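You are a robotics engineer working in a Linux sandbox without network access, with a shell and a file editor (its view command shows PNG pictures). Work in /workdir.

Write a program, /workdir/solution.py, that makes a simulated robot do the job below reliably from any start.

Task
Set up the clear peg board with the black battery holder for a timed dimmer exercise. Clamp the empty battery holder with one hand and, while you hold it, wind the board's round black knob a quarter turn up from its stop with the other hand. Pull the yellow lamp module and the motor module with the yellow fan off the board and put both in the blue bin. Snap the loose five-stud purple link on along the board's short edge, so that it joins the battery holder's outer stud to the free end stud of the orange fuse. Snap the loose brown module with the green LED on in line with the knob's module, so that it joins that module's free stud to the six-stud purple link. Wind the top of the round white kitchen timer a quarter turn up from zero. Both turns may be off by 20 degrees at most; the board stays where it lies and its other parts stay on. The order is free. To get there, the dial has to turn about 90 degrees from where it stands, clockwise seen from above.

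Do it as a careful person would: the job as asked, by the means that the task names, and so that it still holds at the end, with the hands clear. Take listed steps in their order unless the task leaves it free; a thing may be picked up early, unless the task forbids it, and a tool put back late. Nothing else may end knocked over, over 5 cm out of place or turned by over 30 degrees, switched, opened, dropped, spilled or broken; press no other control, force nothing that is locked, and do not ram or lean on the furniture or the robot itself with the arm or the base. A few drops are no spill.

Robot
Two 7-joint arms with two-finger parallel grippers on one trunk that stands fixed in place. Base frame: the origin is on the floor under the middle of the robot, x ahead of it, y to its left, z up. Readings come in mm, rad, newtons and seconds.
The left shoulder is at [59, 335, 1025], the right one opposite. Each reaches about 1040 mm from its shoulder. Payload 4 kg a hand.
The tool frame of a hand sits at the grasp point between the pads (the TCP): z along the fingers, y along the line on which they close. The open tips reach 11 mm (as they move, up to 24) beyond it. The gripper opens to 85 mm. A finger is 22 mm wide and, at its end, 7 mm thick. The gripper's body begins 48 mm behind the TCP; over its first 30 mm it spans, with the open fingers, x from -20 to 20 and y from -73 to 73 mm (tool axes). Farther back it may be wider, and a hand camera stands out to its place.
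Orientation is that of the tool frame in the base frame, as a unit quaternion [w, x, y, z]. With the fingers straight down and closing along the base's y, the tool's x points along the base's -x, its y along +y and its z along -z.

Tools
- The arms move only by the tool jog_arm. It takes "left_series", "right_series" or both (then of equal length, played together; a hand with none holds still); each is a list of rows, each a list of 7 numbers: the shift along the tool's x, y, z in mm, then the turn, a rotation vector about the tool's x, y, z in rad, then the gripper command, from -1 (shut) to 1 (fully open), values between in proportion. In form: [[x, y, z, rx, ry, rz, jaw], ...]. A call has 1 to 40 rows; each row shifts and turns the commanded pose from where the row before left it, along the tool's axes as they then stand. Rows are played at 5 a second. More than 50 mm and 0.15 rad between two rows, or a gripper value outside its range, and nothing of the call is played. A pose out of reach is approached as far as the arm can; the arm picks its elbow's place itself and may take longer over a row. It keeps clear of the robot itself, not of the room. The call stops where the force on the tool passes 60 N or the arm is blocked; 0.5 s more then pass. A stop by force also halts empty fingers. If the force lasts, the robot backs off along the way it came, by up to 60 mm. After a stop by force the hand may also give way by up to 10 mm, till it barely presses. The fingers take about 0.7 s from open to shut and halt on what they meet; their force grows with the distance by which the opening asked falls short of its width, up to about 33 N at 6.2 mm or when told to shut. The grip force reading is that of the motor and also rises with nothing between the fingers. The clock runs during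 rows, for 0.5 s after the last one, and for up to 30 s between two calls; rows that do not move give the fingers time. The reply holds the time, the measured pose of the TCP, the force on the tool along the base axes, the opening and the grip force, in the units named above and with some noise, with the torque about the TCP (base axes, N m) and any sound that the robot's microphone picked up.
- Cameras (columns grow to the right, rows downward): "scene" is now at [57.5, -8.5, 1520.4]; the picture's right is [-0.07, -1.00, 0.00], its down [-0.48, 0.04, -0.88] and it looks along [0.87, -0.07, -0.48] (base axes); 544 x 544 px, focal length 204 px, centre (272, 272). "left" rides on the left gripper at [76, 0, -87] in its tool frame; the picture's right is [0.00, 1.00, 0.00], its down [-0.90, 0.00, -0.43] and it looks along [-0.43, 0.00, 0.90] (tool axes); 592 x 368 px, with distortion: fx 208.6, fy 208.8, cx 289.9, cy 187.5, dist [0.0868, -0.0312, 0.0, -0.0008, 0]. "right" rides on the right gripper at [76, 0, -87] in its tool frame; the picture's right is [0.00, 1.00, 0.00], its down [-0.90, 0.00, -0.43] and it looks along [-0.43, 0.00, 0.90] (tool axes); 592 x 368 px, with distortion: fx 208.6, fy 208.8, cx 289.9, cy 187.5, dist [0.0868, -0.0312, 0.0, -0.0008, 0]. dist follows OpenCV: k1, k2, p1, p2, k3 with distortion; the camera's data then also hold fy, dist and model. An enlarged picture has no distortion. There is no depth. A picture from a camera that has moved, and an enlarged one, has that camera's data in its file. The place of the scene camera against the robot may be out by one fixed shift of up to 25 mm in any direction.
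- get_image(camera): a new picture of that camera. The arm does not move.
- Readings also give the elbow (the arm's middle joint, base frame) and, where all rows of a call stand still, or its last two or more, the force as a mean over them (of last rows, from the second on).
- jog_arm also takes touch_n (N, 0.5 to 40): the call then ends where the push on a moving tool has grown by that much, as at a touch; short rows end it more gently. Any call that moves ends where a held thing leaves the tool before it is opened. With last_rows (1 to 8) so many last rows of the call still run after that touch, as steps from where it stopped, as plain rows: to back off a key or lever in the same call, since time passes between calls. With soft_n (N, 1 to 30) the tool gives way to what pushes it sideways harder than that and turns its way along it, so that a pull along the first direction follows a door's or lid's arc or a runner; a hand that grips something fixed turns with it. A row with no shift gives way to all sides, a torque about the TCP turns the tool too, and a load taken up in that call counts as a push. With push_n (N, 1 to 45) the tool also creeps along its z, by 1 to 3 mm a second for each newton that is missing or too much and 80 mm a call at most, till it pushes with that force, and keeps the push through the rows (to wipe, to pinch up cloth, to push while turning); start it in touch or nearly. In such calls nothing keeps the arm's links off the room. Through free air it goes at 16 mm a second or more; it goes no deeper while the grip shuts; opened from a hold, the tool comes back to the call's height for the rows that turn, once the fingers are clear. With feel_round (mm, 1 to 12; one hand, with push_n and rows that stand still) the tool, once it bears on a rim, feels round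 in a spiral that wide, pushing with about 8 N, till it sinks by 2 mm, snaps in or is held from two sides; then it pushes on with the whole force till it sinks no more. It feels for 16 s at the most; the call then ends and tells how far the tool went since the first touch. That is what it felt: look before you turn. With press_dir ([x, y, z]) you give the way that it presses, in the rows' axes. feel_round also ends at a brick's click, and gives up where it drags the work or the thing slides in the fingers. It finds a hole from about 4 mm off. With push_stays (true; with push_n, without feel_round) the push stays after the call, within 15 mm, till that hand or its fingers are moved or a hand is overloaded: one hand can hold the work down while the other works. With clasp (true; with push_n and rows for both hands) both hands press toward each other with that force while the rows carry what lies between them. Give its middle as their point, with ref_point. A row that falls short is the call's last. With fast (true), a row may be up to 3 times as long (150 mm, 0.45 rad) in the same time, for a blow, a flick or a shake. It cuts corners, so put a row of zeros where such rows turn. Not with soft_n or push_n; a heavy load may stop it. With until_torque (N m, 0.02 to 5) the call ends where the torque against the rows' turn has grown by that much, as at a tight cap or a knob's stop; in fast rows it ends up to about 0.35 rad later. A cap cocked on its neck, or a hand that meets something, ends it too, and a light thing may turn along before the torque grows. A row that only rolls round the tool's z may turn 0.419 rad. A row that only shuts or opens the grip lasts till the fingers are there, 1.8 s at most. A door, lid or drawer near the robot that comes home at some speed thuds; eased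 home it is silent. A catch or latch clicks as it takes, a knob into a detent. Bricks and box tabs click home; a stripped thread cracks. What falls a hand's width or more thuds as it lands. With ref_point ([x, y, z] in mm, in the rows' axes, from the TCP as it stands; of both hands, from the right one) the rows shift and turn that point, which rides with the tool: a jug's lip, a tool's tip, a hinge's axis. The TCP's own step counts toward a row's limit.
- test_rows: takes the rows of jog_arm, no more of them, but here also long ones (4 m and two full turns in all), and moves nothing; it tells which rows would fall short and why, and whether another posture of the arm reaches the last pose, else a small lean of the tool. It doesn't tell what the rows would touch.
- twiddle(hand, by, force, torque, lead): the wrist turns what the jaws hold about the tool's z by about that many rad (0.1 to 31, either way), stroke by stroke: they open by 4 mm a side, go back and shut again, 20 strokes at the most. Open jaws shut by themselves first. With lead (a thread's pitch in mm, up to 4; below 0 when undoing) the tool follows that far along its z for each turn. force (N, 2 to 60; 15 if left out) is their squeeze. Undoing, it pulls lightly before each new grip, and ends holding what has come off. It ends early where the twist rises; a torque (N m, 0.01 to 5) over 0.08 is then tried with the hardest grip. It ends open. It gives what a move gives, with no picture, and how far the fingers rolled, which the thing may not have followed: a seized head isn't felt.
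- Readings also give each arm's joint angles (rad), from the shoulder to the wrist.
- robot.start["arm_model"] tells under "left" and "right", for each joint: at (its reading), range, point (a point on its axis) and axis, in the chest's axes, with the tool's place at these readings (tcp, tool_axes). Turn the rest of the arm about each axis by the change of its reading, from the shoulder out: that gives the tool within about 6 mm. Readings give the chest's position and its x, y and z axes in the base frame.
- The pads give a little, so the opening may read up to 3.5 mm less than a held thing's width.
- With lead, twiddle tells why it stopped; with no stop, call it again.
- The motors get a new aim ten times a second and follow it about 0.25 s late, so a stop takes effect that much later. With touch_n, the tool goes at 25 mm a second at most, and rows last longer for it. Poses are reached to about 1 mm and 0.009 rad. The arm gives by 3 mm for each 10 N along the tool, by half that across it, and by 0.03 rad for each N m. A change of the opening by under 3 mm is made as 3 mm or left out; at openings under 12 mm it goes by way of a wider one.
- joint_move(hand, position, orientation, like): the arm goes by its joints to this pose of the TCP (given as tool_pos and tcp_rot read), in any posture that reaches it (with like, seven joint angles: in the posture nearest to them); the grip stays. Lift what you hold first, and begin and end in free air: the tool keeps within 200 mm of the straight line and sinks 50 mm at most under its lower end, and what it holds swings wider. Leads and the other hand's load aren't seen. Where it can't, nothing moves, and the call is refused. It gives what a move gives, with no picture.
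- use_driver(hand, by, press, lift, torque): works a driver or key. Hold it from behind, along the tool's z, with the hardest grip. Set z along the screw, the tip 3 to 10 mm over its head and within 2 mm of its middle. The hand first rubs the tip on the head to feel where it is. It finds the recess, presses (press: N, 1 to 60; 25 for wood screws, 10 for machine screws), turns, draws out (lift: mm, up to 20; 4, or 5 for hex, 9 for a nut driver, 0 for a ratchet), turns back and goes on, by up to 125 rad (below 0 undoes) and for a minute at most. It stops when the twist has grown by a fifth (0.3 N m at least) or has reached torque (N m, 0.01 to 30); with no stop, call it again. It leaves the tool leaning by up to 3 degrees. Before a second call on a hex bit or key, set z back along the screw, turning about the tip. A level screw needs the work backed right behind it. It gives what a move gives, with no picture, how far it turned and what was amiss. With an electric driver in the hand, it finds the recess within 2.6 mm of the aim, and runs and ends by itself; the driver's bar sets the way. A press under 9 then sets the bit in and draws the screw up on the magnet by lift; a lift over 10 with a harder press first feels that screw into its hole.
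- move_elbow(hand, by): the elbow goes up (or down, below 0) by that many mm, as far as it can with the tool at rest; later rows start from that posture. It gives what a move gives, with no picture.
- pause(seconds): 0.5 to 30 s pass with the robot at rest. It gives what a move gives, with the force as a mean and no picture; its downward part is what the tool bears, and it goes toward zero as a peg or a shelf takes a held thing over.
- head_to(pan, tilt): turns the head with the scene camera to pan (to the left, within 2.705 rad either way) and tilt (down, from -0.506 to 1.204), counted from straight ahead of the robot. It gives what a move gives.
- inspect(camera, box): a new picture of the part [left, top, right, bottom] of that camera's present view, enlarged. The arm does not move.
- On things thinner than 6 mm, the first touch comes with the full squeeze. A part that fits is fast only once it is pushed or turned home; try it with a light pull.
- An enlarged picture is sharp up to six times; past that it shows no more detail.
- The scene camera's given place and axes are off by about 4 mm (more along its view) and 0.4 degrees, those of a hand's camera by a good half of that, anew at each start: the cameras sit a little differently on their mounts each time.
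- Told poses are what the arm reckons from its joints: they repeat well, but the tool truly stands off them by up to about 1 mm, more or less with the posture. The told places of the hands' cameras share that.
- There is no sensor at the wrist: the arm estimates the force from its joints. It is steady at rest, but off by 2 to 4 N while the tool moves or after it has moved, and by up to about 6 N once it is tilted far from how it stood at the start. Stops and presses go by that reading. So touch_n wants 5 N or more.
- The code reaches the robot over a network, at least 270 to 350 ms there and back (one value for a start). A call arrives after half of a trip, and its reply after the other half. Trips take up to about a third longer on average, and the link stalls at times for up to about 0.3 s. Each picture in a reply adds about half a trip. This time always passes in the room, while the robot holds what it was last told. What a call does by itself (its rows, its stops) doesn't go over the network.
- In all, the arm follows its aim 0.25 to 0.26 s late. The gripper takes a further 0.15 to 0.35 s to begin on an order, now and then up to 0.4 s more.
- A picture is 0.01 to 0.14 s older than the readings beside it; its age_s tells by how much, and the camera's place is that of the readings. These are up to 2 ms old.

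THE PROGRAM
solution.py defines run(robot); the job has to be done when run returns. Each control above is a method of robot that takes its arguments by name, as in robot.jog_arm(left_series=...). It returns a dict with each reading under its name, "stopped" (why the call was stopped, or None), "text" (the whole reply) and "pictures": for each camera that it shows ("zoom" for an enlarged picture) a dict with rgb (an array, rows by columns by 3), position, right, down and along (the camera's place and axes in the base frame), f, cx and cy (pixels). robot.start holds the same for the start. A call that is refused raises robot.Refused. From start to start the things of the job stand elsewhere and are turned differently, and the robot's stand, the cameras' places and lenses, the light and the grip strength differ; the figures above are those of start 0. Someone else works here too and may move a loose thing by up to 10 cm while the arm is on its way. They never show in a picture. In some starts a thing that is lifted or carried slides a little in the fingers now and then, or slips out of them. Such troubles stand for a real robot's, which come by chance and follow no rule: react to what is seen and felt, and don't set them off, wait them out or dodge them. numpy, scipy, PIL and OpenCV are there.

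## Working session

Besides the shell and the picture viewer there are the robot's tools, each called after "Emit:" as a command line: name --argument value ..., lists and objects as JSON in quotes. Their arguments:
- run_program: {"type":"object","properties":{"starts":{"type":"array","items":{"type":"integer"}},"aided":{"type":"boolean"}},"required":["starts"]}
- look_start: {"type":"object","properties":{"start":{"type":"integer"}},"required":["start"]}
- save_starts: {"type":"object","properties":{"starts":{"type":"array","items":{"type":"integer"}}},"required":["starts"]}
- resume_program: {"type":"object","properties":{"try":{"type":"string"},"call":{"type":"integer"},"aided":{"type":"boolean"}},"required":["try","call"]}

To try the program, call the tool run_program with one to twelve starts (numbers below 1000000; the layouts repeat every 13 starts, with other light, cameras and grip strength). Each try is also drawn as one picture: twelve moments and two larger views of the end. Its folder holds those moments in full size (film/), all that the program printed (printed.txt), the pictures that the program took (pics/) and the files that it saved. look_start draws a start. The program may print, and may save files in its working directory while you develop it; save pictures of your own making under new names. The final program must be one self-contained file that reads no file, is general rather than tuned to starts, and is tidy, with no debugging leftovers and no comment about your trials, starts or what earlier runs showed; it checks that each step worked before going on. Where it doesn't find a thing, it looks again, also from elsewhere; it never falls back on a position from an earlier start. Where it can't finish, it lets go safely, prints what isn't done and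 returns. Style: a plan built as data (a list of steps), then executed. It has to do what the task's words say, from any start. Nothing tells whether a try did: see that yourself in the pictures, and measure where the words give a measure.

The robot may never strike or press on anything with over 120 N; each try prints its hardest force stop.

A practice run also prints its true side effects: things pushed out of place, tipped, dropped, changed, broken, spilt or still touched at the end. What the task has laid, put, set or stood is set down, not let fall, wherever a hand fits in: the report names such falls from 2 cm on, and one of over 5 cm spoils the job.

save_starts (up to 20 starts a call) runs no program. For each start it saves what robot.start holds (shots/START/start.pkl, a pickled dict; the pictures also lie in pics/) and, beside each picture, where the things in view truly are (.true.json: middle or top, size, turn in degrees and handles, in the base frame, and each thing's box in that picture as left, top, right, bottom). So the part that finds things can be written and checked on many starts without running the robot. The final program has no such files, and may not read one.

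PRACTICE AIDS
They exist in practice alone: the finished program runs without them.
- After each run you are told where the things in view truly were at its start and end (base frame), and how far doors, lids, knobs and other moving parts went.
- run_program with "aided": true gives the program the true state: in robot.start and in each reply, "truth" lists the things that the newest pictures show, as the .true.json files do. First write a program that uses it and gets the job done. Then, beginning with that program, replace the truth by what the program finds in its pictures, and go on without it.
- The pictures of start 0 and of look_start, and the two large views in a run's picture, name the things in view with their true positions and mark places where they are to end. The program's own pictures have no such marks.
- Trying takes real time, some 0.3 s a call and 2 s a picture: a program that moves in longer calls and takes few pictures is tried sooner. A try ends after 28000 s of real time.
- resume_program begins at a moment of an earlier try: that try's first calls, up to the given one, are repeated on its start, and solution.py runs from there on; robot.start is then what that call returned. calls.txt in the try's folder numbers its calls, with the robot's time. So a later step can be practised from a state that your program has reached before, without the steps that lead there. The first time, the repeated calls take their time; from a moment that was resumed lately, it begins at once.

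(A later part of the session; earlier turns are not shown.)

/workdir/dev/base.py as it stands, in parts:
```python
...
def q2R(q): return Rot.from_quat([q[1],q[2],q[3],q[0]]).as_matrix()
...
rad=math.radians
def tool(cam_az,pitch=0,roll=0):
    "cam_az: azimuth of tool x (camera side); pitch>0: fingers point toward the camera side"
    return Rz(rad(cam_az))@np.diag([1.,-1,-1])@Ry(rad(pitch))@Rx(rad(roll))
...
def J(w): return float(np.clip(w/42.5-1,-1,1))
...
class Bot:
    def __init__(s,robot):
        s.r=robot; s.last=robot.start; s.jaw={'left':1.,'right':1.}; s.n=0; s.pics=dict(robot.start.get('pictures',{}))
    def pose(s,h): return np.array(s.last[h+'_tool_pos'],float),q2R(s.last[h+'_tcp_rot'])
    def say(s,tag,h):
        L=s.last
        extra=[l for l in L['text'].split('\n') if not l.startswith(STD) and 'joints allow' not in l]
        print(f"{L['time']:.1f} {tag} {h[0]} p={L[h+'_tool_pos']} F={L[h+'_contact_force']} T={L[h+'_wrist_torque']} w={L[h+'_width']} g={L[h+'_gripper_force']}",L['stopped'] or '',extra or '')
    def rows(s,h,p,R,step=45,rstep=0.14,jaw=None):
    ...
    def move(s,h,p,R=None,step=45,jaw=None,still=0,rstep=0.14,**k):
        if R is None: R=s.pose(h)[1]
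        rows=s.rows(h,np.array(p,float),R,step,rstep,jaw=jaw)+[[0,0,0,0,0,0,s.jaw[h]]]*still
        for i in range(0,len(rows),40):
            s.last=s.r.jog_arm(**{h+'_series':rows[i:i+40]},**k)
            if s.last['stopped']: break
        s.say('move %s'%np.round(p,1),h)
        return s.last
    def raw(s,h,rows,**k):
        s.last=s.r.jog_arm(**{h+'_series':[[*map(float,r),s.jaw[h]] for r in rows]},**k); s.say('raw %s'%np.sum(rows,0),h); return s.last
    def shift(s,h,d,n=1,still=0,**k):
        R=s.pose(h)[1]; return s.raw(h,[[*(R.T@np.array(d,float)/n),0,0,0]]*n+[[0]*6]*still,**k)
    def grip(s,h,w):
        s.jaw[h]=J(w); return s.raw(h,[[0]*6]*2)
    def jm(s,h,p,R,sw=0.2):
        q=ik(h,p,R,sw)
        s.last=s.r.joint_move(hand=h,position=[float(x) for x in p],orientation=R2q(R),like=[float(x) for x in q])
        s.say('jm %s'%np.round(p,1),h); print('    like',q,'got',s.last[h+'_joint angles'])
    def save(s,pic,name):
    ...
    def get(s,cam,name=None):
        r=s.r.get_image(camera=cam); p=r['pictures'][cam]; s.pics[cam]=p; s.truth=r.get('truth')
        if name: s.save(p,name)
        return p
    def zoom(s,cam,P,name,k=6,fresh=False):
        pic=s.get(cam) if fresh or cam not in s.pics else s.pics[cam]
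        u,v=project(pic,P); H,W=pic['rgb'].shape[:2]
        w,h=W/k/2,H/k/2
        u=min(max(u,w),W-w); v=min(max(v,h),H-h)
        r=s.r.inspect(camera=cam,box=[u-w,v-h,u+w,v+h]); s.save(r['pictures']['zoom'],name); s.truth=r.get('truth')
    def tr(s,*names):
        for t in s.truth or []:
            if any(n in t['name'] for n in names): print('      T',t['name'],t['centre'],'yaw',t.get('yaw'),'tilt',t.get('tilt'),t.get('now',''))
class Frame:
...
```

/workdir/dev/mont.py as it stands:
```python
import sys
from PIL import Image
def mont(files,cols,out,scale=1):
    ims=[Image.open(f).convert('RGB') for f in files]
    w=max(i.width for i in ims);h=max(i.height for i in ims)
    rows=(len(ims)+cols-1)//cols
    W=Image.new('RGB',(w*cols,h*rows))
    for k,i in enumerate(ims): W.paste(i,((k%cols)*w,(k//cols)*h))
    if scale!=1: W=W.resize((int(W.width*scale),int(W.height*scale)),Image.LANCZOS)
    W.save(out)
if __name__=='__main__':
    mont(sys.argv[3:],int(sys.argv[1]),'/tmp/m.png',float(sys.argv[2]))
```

View /tmp/m.png

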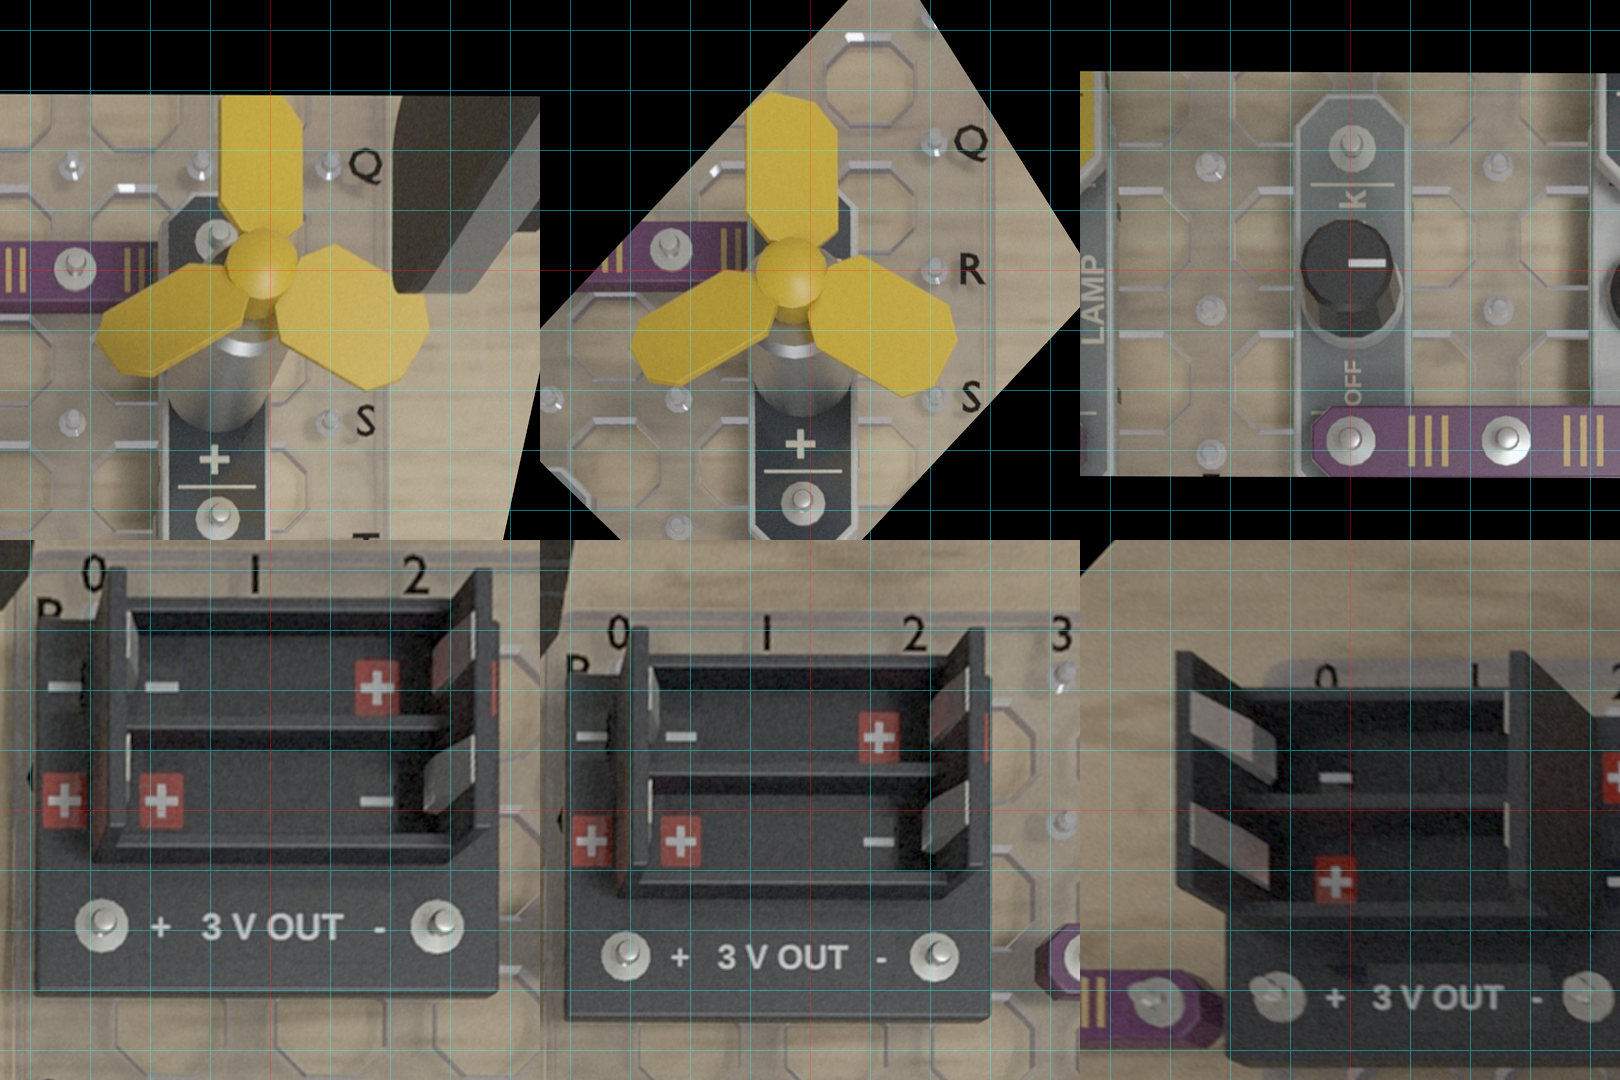

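```bash
cd /workdir; python3 - <<'EOF'
s=open('dev/base.py').read()
s=s.replace("s.pics=dict(robot.start.get('pictures',{}))","s.pics=dict(robot.start.get('pictures',{})); s.cmd={h:s.meas(h) for h in ('left','right')}\n        for h in s.jaw: s.jaw[h]=-1. if s.last[h+'_gripper_force']>15 else J(s.last[h+'_width'])")
s=s.replace("def pose(s,h): return np.array(s.last[h+'_tool_pos'],float),q2R(s.last[h+'_tcp_rot'])",
"""def meas(s,h): return np.array(s.last[h+'_tool_pos'],float),q2R(s.last[h+'_tcp_rot'])
    def pose(s,h): return s.cmd[h]
    def jog(s,h,rows,**k):
        s.last=s.r.jog_arm(**{h+'_series':rows},**k)
        p,R=s.cmd[h]
        for r in rows: p=p+R@np.array(r[:3]); R=R@Rot.from_rotvec(r[3:6]).as_matrix()
        s.cmd[h]=(p,R)
        if s.last['stopped'] or 'push_n' in k or np.linalg.norm(p-s.meas(h)[0])>6: s.cmd[h]=s.meas(h)""")
s=s.replace("s.last=s.r.jog_arm(**{h+'_series':rows[i:i+40]},**k)","s.jog(h,rows[i:i+40],**k)")
s=s.replace("s.last=s.r.jog_arm(**{h+'_series':[[*map(float,r),s.jaw[h]] for r in rows]},**k);","s.jog(h,[[*map(float,r),s.jaw[h]] for r in rows],**k);")
s=s.replace("        s.say('jm %s'","        s.cmd[h]=(np.array(p,float),R)\n        s.say('jm %s'")
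open('dev/base.py','w').write(s)
EOF
cat dev/base.py > solution.py; cat >> solution.py <<'EOF'
def run(robot):
    b=Bot(robot); B=Frame(541,70,-90)
    # clamp + knob
    h='left'; R=tool(0)
    b.move('right',[400,-200,1150],None)
    b.jm(h,B(-98,60,1030),R)
    b.move(h,B(-98,60,960),R,jaw=J(72))
    b.move(h,B(-98,60,933),R,step=5,touch_n=8)
    b.zoom(h,B(-98,60,920),'h0',2,True)
    b.grip(h,0)
    b.zoom(h,B(-98,60,920),'h1',2,True); b.tr('board','holder')
    h='right'; R=tool(-90)
    b.jm(h,B(42,-56,1030),R)
    b.move(h,B(42,-56,965),R,jaw=J(26))
    b.move(h,B(42,-56,944),R,step=5,touch_n=8)
    b.zoom(h,B(42,-56,920),'k0',2,True)
    b.grip(h,0)
    for i in range(6):
        b.raw(h,[[0,0,0,0,0,rad(5)]]*3)
    b.zoom(h,B(42,-56,920),'k1',2,True); b.tr('board','knob')
    b.zoom('scene',B(0,0,1100),'s0',2,True)
    b.grip(h,26)
    b.move(h,B(42,-56,1030),step=20)
    b.grip('left',72); b.move('left',B(-98,60,1030),step=20); b.move('left',[450,400,1100],tool(0))
    # fan
    b.move(h,B(98,15,1020),tool(-90)); R=tool(0)
    b.move(h,B(98,15,1000),R,jaw=J(32))
    b.move(h,B(98,15,936),R,step=5,touch_n=8)
    b.zoom(h,B(98,0,920),'f0',2,True); b.tr('board','fan')
    b.grip(h,0)
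    b.zoom(h,B(98,0,920),'f1',2,True); b.tr('board','fan')
    for i in range(6):
        b.shift(h,[0,0,2],still=2)
        b.zoom('scene',B(50,0,920),'sf%d'%i,6,i==0); b.tr('board','fan')
    b.shift(h,[0,0,60],n=4)
    b.zoom(h,B(98,0,990),'f2',2,True); b.tr('board','fan')
EOF
```

```text
(no output)
```

Emit:
run_program --starts '[11]' --aided true

```text
start 11: the program ran to its end; ended at 90 s after 54 calls; force stops 0; side effects: fan motor is still touched; picture: runs/005_start11/film.png
truly, at the start (base frame, mm): battery holder middle [590.0, 168.0, 915.0], turned -90.0 degrees; dimmer knob middle [485.0, 28.0, 924.0], turned to 0.0 degrees (shut 0.0, open 270.0); lamp module middle [541.0, 84.0, 928.0], turned -90.0 degrees; spares bin middle [766.0, 292.0, 962.0], turned 6.0 degrees; fan motor middle [541.0, -28.0, 929.0], turned -90.0 degrees; practice board middle [541.0, 70.0, 904.0], turned -90.0 degrees; dial middle [764.0, -139.0, 948.0], turned to 0.0 degrees (shut 0.0, open 355.0); medium link middle [457.0, 112.0, 917.0], turned -90.0 degrees; fuse module middle [457.0, 168.0, 910.0], turned -90.0 degrees; lamp switch module middle [485.0, 84.0, 910.0], turned -90.0 degrees; green led module middle [441.0, -150.0, 906.0], turned 0.0 degrees; fan middle [541.0, -28.0, 950.0], turned to -0.0 degrees (shut 0.0, open 360.0); medium link middle [457.0, 0.0, 917.0], turned -90.0 degrees; fan key middle [485.0, -28.0, 920.0], slid to -0.0 (shut 0.0, open 3.0); dimmer module middle [485.0, 28.0, 911.0], turned -90.0 degrees; push key module middle [485.0, -28.0, 911.0], turned -90.0 degrees
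truly, at the end (base frame, mm): battery holder middle [590.0, 168.0, 915.0], turned -90.0 degrees; dimmer knob middle [485.0, 28.0, 924.0], turned to 90.0 degrees (shut 0.0, open 270.0); lamp module middle [541.0, 84.0, 928.0], turned -90.0 degrees; spares bin middle [766.0, 292.0, 962.0], turned 6.0 degrees; fan motor middle [540.0, -28.0, 1001.0], turned -90.0 degrees; practice board middle [541.0, 70.0, 904.0], turned -90.0 degrees; fan middle [539.0, -28.0, 1022.0], turned to -0.0 degrees (shut 0.0, open 360.0); fan key middle [485.0, -28.0, 920.0], slid to -0.0 (shut 0.0, open 3.0); push key module middle [485.0, -28.0, 911.0], turned -90.0 degrees; six-stud link middle [569.0, 42.0, 910.0], turned -90.0 degrees; dimmer module middle [485.0, 28.0, 911.0], turned -90.0 degrees; medium link middle [456.0, 1.0, 917.0], turned -91.0 degrees; lamp switch middle [482.0, 84.0, 917.0], slid to 0.0 (shut 0.0, open 6.0); lamp switch module middle [485.0, 84.0, 910.0], turned -90.0 degrees; medium link middle [457.0, 112.0, 917.0], turned -90.0 degrees; front bay spring middle [590.0, 143.0, 919.0], slid to -0.0 (shut 0.0, open 3.0)
truly, parts that move: dimmer knob turns from 0 (shut) to 270 (open) degrees: 0 at the start, 0 to 90 on the way, 90 at the end; dial turns from 0 (shut) to 355 (open) degrees: 0 at the start, 0 to 0 on the way, 0 at the end; fan turns from 0 (shut) to 360 (open) degrees: -0 at the start, -0 to -0 on the way, -0 at the end; fan key slides from 0 (shut) to 3 (open) mm: -0 at the start, -0 to -0 on the way, -0 at the end; back bay spring slides from 0 (shut) to 3 (open) mm: -0 at the start, -0 to -0 on the way, -0 at the end; front bay spring slides from 0 (shut) to 3 (open) mm: -0 at the start, -0 to -0 on the way, -0 at the end; lamp switch slides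 from 0 (shut) to 6 (open) mm: 0 at the start, 0 to 0 on the way, 0 at the end
8, 937.7] F=[-0.9, -0.3, -0.9] T=[0.15, -0.25, -0.23] w=22.6 g=32.9  ['heard: pop']
      T fan motor [541.0, -28.0, 931.0] yaw -90.0 tilt 0 
      T practice board [541.0, 70.0, 904.0] yaw -90.0 tilt 0 
      T fan [541.0, -28.0, 952.0] yaw None tilt None -0.0
      T fan key [485.0, -28.0, 920.0] yaw None tilt None -0.0
78.4 raw [-0. -0. -2.  0.  0.  0.] r p=[556.0, -27.5, 939.6] F=[-0.9, -0.7, -0.9] T=[0.21, -0.26, -0.27] w=22.6 g=32.7  
      T fan motor [541.0, -28.0, 932.0] yaw -90.0 tilt 0 
      T practice board [541.0, 70.0, 904.0] yaw -90.0 tilt 0 
      T fan [541.0, -28.0, 954.0] yaw None tilt None -0.0
      T fan key [485.0, -28.0, 920.0] yaw None tilt None -0.0
80.4 raw [-0. -0. -2.  0.  0.  0.] r p=[556.0, -27.7, 941.6] F=[-1.0, -0.8, -0.8] T=[0.21, -0.26, -0.26] w=22.6 g=32.9  
      T fan motor [541.0, -28.0, 934.0] yaw -90.0 tilt 0 
      T practice board [541.0, 70.0, 904.0] yaw -90.0 tilt 0 
      T fan [541.0, -28.0, 956.0] yaw None tilt None -0.0
      T fan key [485.0, -28.0, 920.0] yaw None tilt None -0.0
82.5 raw [-0. -0. -2.  0.  0.  0.] r p=[555.9, -27.6, 943.9] F=[-0.7, -0.3, -1.0] T=[0.11, -0.21, -0.16] w=22.6 g=32.9  
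      T fan motor [540.0, -28.0, 937.0] yaw -90.0 tilt 0 
      T practice board [541.0, 70.0, 904.0] yaw -90.0 tilt 0 
      T fan [540.0, -28.0, 958.0] yaw None tilt None -0.0
      T fan key [485.0, -28.0, 920.0] yaw None tilt None -0.0
84.5 raw [-0. -0. -2.  0.  0.  0.] r p=[555.9, -27.8, 945.6] F=[-0.7, -0.4, -1.1] T=[0.11, -0.24, -0.35] w=22.6 g=32.8  
      T fan motor [540.0, -28.0, 938.0] yaw -90.0 tilt 0 
      T practice board [541.0, 70.0, 904.0] yaw -90.0 tilt 0 
      T fan [540.0, -28.0, 960.0] yaw None tilt None -0.0
      T fan key [485.0, -28.0, 920.0] yaw None tilt None -0.0
86.6 raw [-0. -0. -2.  0.  0.  0.] r p=[556.0, -27.6, 947.6] F=[-0.4, -0.7, -0.8] T=[-0.05, -0.18, -0.29] w=22.6 g=32.8  
      T fan motor [540.0, -28.0, 940.0] yaw -90.0 tilt 0 
      T practice board [541.0, 70.0, 904.0] yaw -90.0 tilt 0 
      T fan [540.0, -28.0, 962.0] yaw None tilt None -0.0
      T fan key [485.0, -28.0, 920.0] yaw None tilt None -0.0
88.8 raw [ -0.  -0. -60.   0.   0.   0.] r p=[555.9, -27.9, 1008.3] F=[-0.6, -0.6, -2.1] T=[0.19, -0.33, -0.22] w=22.6 g=32.8  
      T fan motor [540.0, -28.0, 1001.0] yaw -90.0 tilt 2 
      T practice board [541.0, 70.0, 904.0] yaw -90.0 tilt 0 
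      T fan [539.0, -28.0, 1022.0] yaw None tilt None -0.0
      T fan key [485.0, -28.0, 920.0] yaw None tilt None -0.0
```

```bash
cd /workdir/runs/005_start11; head -48 printed.txt; python3 ../../dev/mont.py 3 1 h0.png h1.png k0.png k1.png f0.png f1.png f2.png s0.png sf5.png
```

```text
2.0 move [ 400 -200 1150] r p=[399.8, -199.0, 1149.7] F=[-0.5, 0.1, -0.1] T=[-0.02, -0.14, -0.23] w=85.1 g=0.1  
11.6 jm [ 601.  168. 1030.] l p=[600.7, 167.7, 1030.1] F=[-0.3, -0.1, -0.8] T=[0.04, -0.13, 0.16] w=85.1 g=0.0  
    like [ 0.16  0.65 -0.29  1.    0.17  1.51 -0.4 ] got [0.166, 0.658, -0.269, 0.995, 0.164, 1.508, -0.391]
12.8 move [601. 168. 960.] l p=[601.1, 168.8, 959.7] F=[-0.7, -0.7, -1.7] T=[-0.07, -0.15, 0.13] w=72.5 g=0.0  
14.8 move [601. 168. 933.] l p=[601.3, 168.1, 932.7] F=[-0.8, -0.5, -0.2] T=[0.02, -0.08, 0.04] w=72.5 g=0.1  
17.9 raw [0 0 0 0 0 0] l p=[601.1, 168.1, 933.0] F=[-0.9, -0.4, -0.2] T=[0.04, -0.08, 0.03] w=59.2 g=32.7  
      T battery holder [589.0, 168.0, 915.0] yaw -90.0 tilt 0 
      T practice board [541.0, 70.0, 904.0] yaw -90.0 tilt 0 
35.4 jm [ 485.   28. 1030.] r p=[484.7, 28.4, 1029.7] F=[0.4, 0.3, -0.6] T=[0.08, -0.18, -0.19] w=85.1 g=0.1  ['heard: pop']
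    like [ 0.56  0.63 -0.3   1.05  0.17  1.49 -2.38] got [0.574, 0.632, -0.258, 1.044, 0.152, 1.484, -2.367]
36.6 move [485.  28. 965.] r p=[484.6, 28.2, 965.5] F=[-0.4, -0.3, 0.2] T=[0.06, -0.43, -0.01] w=26.3 g=0.1  
38.4 move [485.  28. 944.] r p=[484.6, 28.2, 943.9] F=[-1.1, -0.4, -0.6] T=[0.08, -0.33, 0.04] w=26.3 g=0.1  
41.0 raw [0 0 0 0 0 0] r p=[484.4, 28.3, 944.4] F=[-1.3, -0.4, -0.4] T=[0.09, -0.28, 0.06] w=17.0 g=32.8  
42.4 raw [0.   0.   0.   0.   0.   0.26] r p=[485.1, 27.9, 944.4] F=[-1.7, -0.5, -0.1] T=[0.13, -0.4, -0.15] w=17.0 g=32.0  
43.8 raw [0.   0.   0.   0.   0.   0.26] r p=[485.0, 28.0, 944.5] F=[-0.2, -0.2, -1.3] T=[0.08, -0.09, -0.17] w=17.0 g=32.9  
45.1 raw [0.   0.   0.   0.   0.   0.26] r p=[485.0, 28.0, 944.5] F=[0.2, -0.3, 0.2] T=[0.21, -0.27, -0.23] w=17.0 g=32.9  
46.5 raw [0.   0.   0.   0.   0.   0.26] r p=[485.3, 27.9, 944.7] F=[0.2, -0.9, 2.9] T=[0.05, -0.11, -0.15] w=17.0 g=33.3  
47.9 raw [0.   0.   0.   0.   0.   0.26] r p=[485.4, 27.8, 944.8] F=[0.9, -0.6, 2.7] T=[0.14, 0.01, -0.14] w=17.0 g=33.0  ['heard: pop, pop']
49.5 raw [0.   0.   0.   0.   0.   0.26] r p=[485.1, 28.4, 945.1] F=[-0.4, 0.8, 3.7] T=[-0.12, -0.08, -0.08] w=17.0 g=32.8  
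      T dimmer knob [485.0, 28.0, 924.0] yaw None tilt None 89.9
      T practice board [541.0, 70.0, 904.0] yaw -90.0 tilt 0 
53.2 raw [0 0 0 0 0 0] r p=[485.2, 28.2, 944.1] F=[0.0, 1.0, 0.0] T=[-0.12, -0.18, -0.16] w=25.9 g=0.0  
54.6 move [ 485.   28. 1030.] r p=[484.7, 26.8, 977.7] F=[-1.0, 0.3, -1.6] T=[0.08, -0.06, -0.02] w=25.9 g=0.0  ['right hand out of reach, approached as far as the arm can: row 3 (row 3: joint 6, 7 at its end (1 is at the shoulder); short by 18.0 mm and 0.0 rad)']
56.2 raw [0 0 0 0 0 0] l p=[601.2, 168.1, 933.0] F=[-0.3, 0.6, -0.6] T=[-0.07, 0.01, 0.15] w=72.5 g=0.1  
58.0 move [ 601.  168. 1030.] l p=[600.6, 167.9, 1029.5] F=[-0.5, -0.1, -2.0] T=[-0.02, -0.09, 0.01] w=72.5 g=0.1  
60.9 move [ 450  400 1100] l p=[450.5, 399.2, 1099.7] F=[-1.3, 0.5, -0.6] T=[-0.13, -0.11, 0.05] w=72.5 g=0.0  
64.2 move [ 556.  -28. 1020.] r p=[556.0, -28.2, 1019.5] F=[-0.3, -1.5, -0.7] T=[0.14, -0.22, -0.16] w=25.9 g=0.1  
67.4 move [ 556.  -28. 1000.] r p=[555.2, -28.0, 999.7] F=[0.4, -0.7, 0.4] T=[0.04, -0.2, -0.17] w=31.8 g=0.1  
70.8 move [556. -28. 936.] r p=[555.7, -27.5, 936.0] F=[-0.8, -0.8, 0.6] T=[0.19, -0.29, -0.11] w=31.8 g=0.1  
      T fan motor [541.0, -28.0, 929.0] yaw -90.0 tilt 0 
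      T practice board [541.0, 70.0, 904.0] yaw -90.0 tilt 0 
      T fan [541.0, -28.0, 950.0] yaw None tilt None -0.0
      T fan key [485.0, -28.0, 920.0] yaw None tilt None -0.0
73.5 raw [0 0 0 0 0 0] r p=[555.9, -27.7, 936.5] F=[-0.8, -0.7, 0.7] T=[0.18, -0.32, -0.14] w=22.6 g=32.5  
      T fan motor [541.0, -28.0, 929.0] yaw -90.0 tilt 0 
      T practice board [541.0, 70.0, 904.0] yaw -90.0 tilt 0 
      T fan [541.0, -28.0, 950.0] yaw None tilt None -0.0
      T fan key [485.0, -28.0, 920.0] yaw None tilt None -0.0
75.9 raw [-0. -0. -2.  0.  0.  0.] r p=[556.2, -27.8, 937.7] F=[-0.9, -0.3, -0.9] T=[0.15, -0.25, -0.23] w=22.6 g=32.9  ['heard: pop']
      T fan motor [541.0, -28.0, 931.0] yaw -90.0 tilt 0 
      T practice board [541.0, 70.0, 904.0] yaw -90.0 tilt 0 
      T fan [541.0, -28.0, 952.0] yaw None tilt None -0.0
      T fan key [485.0, -28.0, 920.0] yaw None tilt None -0.0
78.4 raw [-0. -0. -2.  0.  0.  0.] r p=[556.0, -27.5, 939.6] F=[-0.9, -0.7, -0.9] T=[0.21, -0.26, -0.27] w=22.6 g=32.7  
      T fan motor [541.0, -28.0, 932.0] yaw -90.0 tilt 0 
      T practice board [541.0, 70.0, 904.0] yaw -90.0 tilt 0 
      T fan [541.0, -28.0, 954.0] yaw None tilt None -0.0
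      T fan key [485.0, -28.0, 920.0] yaw None tilt None -0.0
```

View /tmp/m.png

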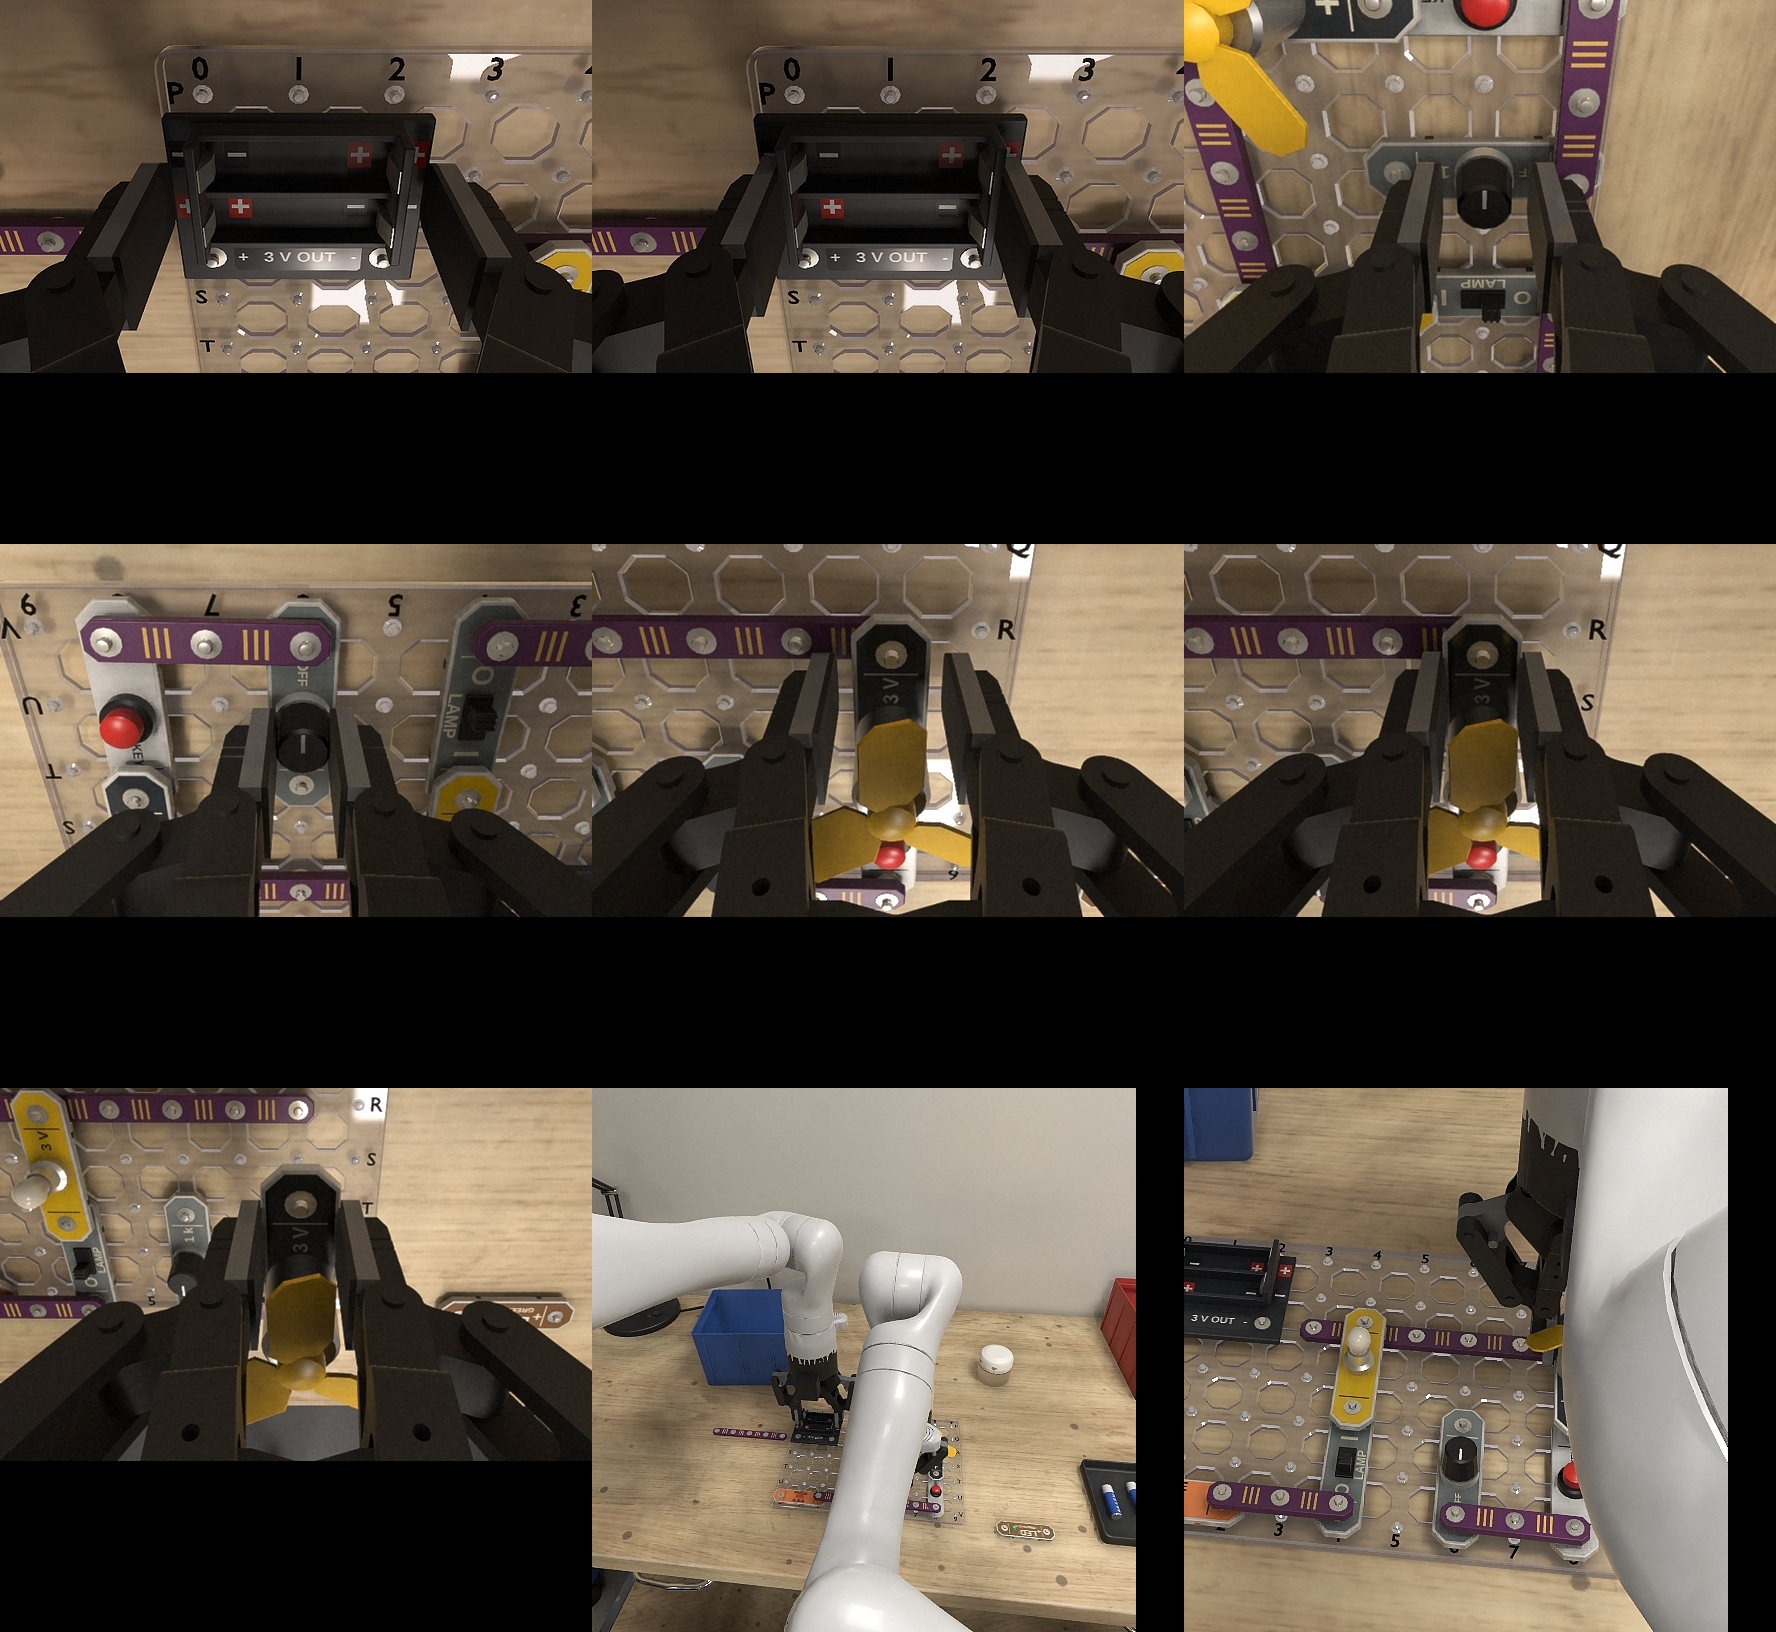

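```bash
cd /workdir; cat >> dev/base.py <<'EOF'
def pause(b,t,h):
    b.last=b.r.pause(seconds=t); b.say('pause',h)
EOF
cat dev/base.py > solution.py; cat >> solution.py <<'EOF'
def run(robot):
    b=Bot(robot); B=Frame(541,70,-90)
    h='left'; R=tool(0)
    b.move('right',[400,-200,1150],None)
    b.jm(h,B(-98,60,1030),R)
    b.move(h,B(-98,60,960),R,jaw=J(72))
    b.move(h,B(-98,60,933),R,step=5,touch_n=8)
    print(b.last['left_tcp_rot'])
    for w in [59.0,58.5,58,57,55,0]:
        b.grip(h,66)
        b.grip(h,w)
        for i in range(2): pause(b,3,h)
    for i in range(3): pause(b,5,h)
    b.move('right',[400,-300,1150],None); b.say('',h)
    b.jm('right',B(42,-56,1100),tool(0)); b.say('',h)
    for f in [4,8,12,20,30]:
        b.raw(h,[[0]*6]*8,push_n=f)
    b.raw(h,[[0]*6]*8,push_n=2)
    for i in range(8): b.shift(h,[0,0,0.4],still=2)
    b.zoom('scene',B(-50,0,920),'s',6,True); b.tr('board','holder')
EOF
```

```text
(no output)
```

Emit:
run_program --starts '[11]' --aided true

```text
start 11: the program ran to its end; ended at 136 s after 49 calls; force stops 0; side effects: cell holder is still touched; picture: runs/006_start11/film.png
truly, at the start (base frame, mm): battery holder middle [590.0, 168.0, 915.0], turned -90.0 degrees; dimmer knob middle [485.0, 28.0, 924.0], turned to 0.0 degrees (shut 0.0, open 270.0); lamp module middle [541.0, 84.0, 928.0], turned -90.0 degrees; spares bin middle [766.0, 292.0, 962.0], turned 6.0 degrees; fan motor middle [541.0, -28.0, 929.0], turned -90.0 degrees; practice board middle [541.0, 70.0, 904.0], turned -90.0 degrees; dial middle [764.0, -139.0, 948.0], turned to 0.0 degrees (shut 0.0, open 355.0); medium link middle [457.0, 112.0, 917.0], turned -90.0 degrees; fuse module middle [457.0, 168.0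, 910.0], turned -90.0 degrees; lamp switch module middle [485.0, 84.0, 910.0], turned -90.0 degrees; green led module middle [441.0, -150.0, 906.0], turned 0.0 degrees; fan middle [541.0, -28.0, 950.0], turned to -0.0 degrees (shut 0.0, open 360.0); medium link middle [457.0, 0.0, 917.0], turned -90.0 degrees; fan key middle [485.0, -28.0, 920.0], slid to -0.0 (shut 0.0, open 3.0); dimmer module middle [485.0, 28.0, 911.0], turned -90.0 degrees; push key module middle [485.0, -28.0, 911.0], turned -90.0 degrees
truly, at the end (base frame, mm): battery holder middle [590.0, 168.0, 917.0], turned -90.0 degrees; dimmer knob middle [486.0, 28.0, 924.0], turned to 0.0 degrees (shut 0.0, open 270.0); lamp module middle [542.0, 84.0, 928.0], turned -90.0 degrees; spares bin middle [766.0, 292.0, 962.0], turned 6.0 degrees; fan motor middle [541.0, -28.0, 929.0], turned -90.0 degrees; practice board middle [542.0, 70.0, 904.0], turned -90.0 degrees; dial middle [764.0, -139.0, 948.0], turned to 0.0 degrees (shut 0.0, open 355.0); front bay spring middle [590.0, 142.0, 922.0], slid to -0.0 (shut 0.0, open 3.0); back bay spring middle [609.0, 193.0, 920.0], slid to -0.0 (shut 0.0, open 3.0); five-stud link middle [571.0, 280.0, 905.0], turned 0.0 degrees; six-stud link middle [570.0, 42.0, 910.0], turned -90.0 degrees; lamp switch module middle [486.0, 84.0, 910.0], turned -90.0 degrees; fuse module middle [458.0, 168.0, 910.0], turned -90.0 degrees; lamp switch middle [483.0, 84.0, 917.0], slid to 0.0 (shut 0.0, open 6.0); medium link middle [458.0, 112.0, 917.0], turned -90.0 degrees; fan middle [541.0, -28.0, 950.0], turned to 0.0 degrees (shut 0.0, open 360.0)
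truly, parts that move: dimmer knob turns from 0 (shut) to 270 (open) degrees: 0 at the start, 0 to 0 on the way, 0 at the end; dial turns from 0 (shut) to 355 (open) degrees: 0 at the start, 0 to 0 on the way, 0 at the end; fan turns from 0 (shut) to 360 (open) degrees: -0 at the start, -0 to -0 on the way, 0 at the end; fan key slides from 0 (shut) to 3 (open) mm: -0 at the start, -0 to -0 on the way, -0 at the end; front bay spring slides from 0 (shut) to 3 (open) mm: -0 at the start, -0 to -0 on the way, -0 at the end; back bay spring slides from 0 (shut) to 3 (open) mm: -0 at the start, -0 to -0 on the way, -0 at the end; lamp switch slides from 0 (shut) to 6 (open) mm: 0 at the start, 0 to 0 on the way, 0 at the end
2.6  
90.5 pause l p=[600.9, 167.8, 933.6] F=[-0.3, -0.4, -0.3] T=[0.06, 0.01, 0.04] w=59.2 g=32.7  
96.2 pause l p=[600.9, 167.8, 933.6] F=[-0.3, -0.5, -0.4] T=[0.09, 0.0, 0.04] w=59.2 g=32.2  
97.8 move [ 400 -300 1150] r p=[399.7, -299.8, 1150.5] F=[-0.4, 0.4, 0.3] T=[-0.17, -0.26, -0.23] w=85.1 g=0.0  
97.8  l p=[600.8, 167.8, 933.6] F=[-0.6, -0.3, -0.4] T=[0.09, -0.01, 0.04] w=59.2 g=32.6  
109.8 jm [ 485.   28. 1100.] r p=[485.3, 28.0, 1100.0] F=[0.6, -0.2, -1.6] T=[0.07, -0.14, -0.16] w=85.1 g=0.1  ['heard: pop']
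    like [ 0.59  0.63 -0.28  0.82  0.17  1.71 -0.79] got [0.593, 0.635, -0.255, 0.81, 0.15, 1.71, -0.778]
109.8  l p=[601.0, 167.9, 933.4] F=[-0.3, 0.0, -0.7] T=[0.17, -0.08, -0.03] w=59.2 g=32.4  ['heard: pop']
112.2 raw [0 0 0 0 0 0] l p=[601.1, 167.8, 933.3] F=[-1.4, 0.5, 4.2] T=[0.19, 0.08, -0.05] w=59.2 g=32.9  
114.6 raw [0 0 0 0 0 0] l p=[601.2, 167.8, 933.2] F=[-2.4, 1.0, 8.7] T=[0.22, 0.25, -0.06] w=59.2 g=32.5  
116.9 raw [0 0 0 0 0 0] l p=[601.3, 167.8, 932.9] F=[-3.1, 1.4, 11.6] T=[0.15, 0.22, -0.05] w=59.2 g=32.5  
119.3 raw [0 0 0 0 0 0] l p=[601.4, 167.7, 932.8] F=[-5.8, 2.3, 20.3] T=[0.26, 0.14, -0.11] w=59.2 g=32.8  
121.7 raw [0 0 0 0 0 0] l p=[602.5, 167.5, 931.3] F=[-7.7, 3.3, 30.2] T=[0.22, 0.14, -0.04] w=59.2 g=32.8  
124.1 raw [0 0 0 0 0 0] l p=[602.3, 167.4, 932.1] F=[0.5, 0.1, 2.7] T=[0.03, -0.12, -0.08] w=59.2 g=32.4  
125.5 raw [ 0.  -0.  -0.4  0.   0.   0. ] l p=[602.0, 167.6, 932.8] F=[0.1, -0.4, 2.5] T=[0.02, 0.05, -0.02] w=59.2 g=32.6  
126.9 raw [ 0.  -0.  -0.4  0.   0.   0. ] l p=[601.7, 167.6, 933.0] F=[0.0, 0.4, 2.0] T=[0.0, 0.01, 0.02] w=59.2 g=32.4  
128.2 raw [ 0.  -0.  -0.4  0.   0.   0. ] l p=[601.5, 167.4, 933.0] F=[-0.3, 0.2, 2.0] T=[0.0, 0.03, 0.03] w=59.2 g=32.6  
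129.6 raw [ 0.  -0.  -0.4  0.   0.   0. ] l p=[601.3, 167.4, 932.9] F=[-0.3, 0.2, 2.1] T=[-0.01, 0.02, 0.02] w=59.2 g=32.7  
131.0 raw [ 0.  -0.  -0.4  0.   0.   0. ] l p=[601.2, 168.2, 933.3] F=[0.0, -0.5, 1.1] T=[0.0, 0.1, 0.05] w=59.2 g=32.5  
132.4 raw [ 0.  -0.  -0.4  0.   0.   0. ] l p=[601.2, 168.5, 933.3] F=[-0.1, -0.1, 1.2] T=[-0.01, 0.1, 0.05] w=59.2 g=32.7  
133.8 raw [ 0.  -0.  -0.4  0.   0.   0. ] l p=[601.3, 168.6, 933.3] F=[0.0, -0.1, 1.2] T=[0.02, 0.12, 0.05] w=59.2 g=32.5  
135.2 raw [ 0.  -0.  -0.4  0.   0.   0. ] l p=[601.2, 167.8, 933.4] F=[-0.1, -0.1, -1.1] T=[0.06, 0.01, 0.03] w=59.2 g=32.1  
      T battery holder [590.0, 168.0, 917.0] yaw -90.0 tilt 5 
      T practice board [542.0, 70.0, 904.0] yaw -90.0 tilt 0
```

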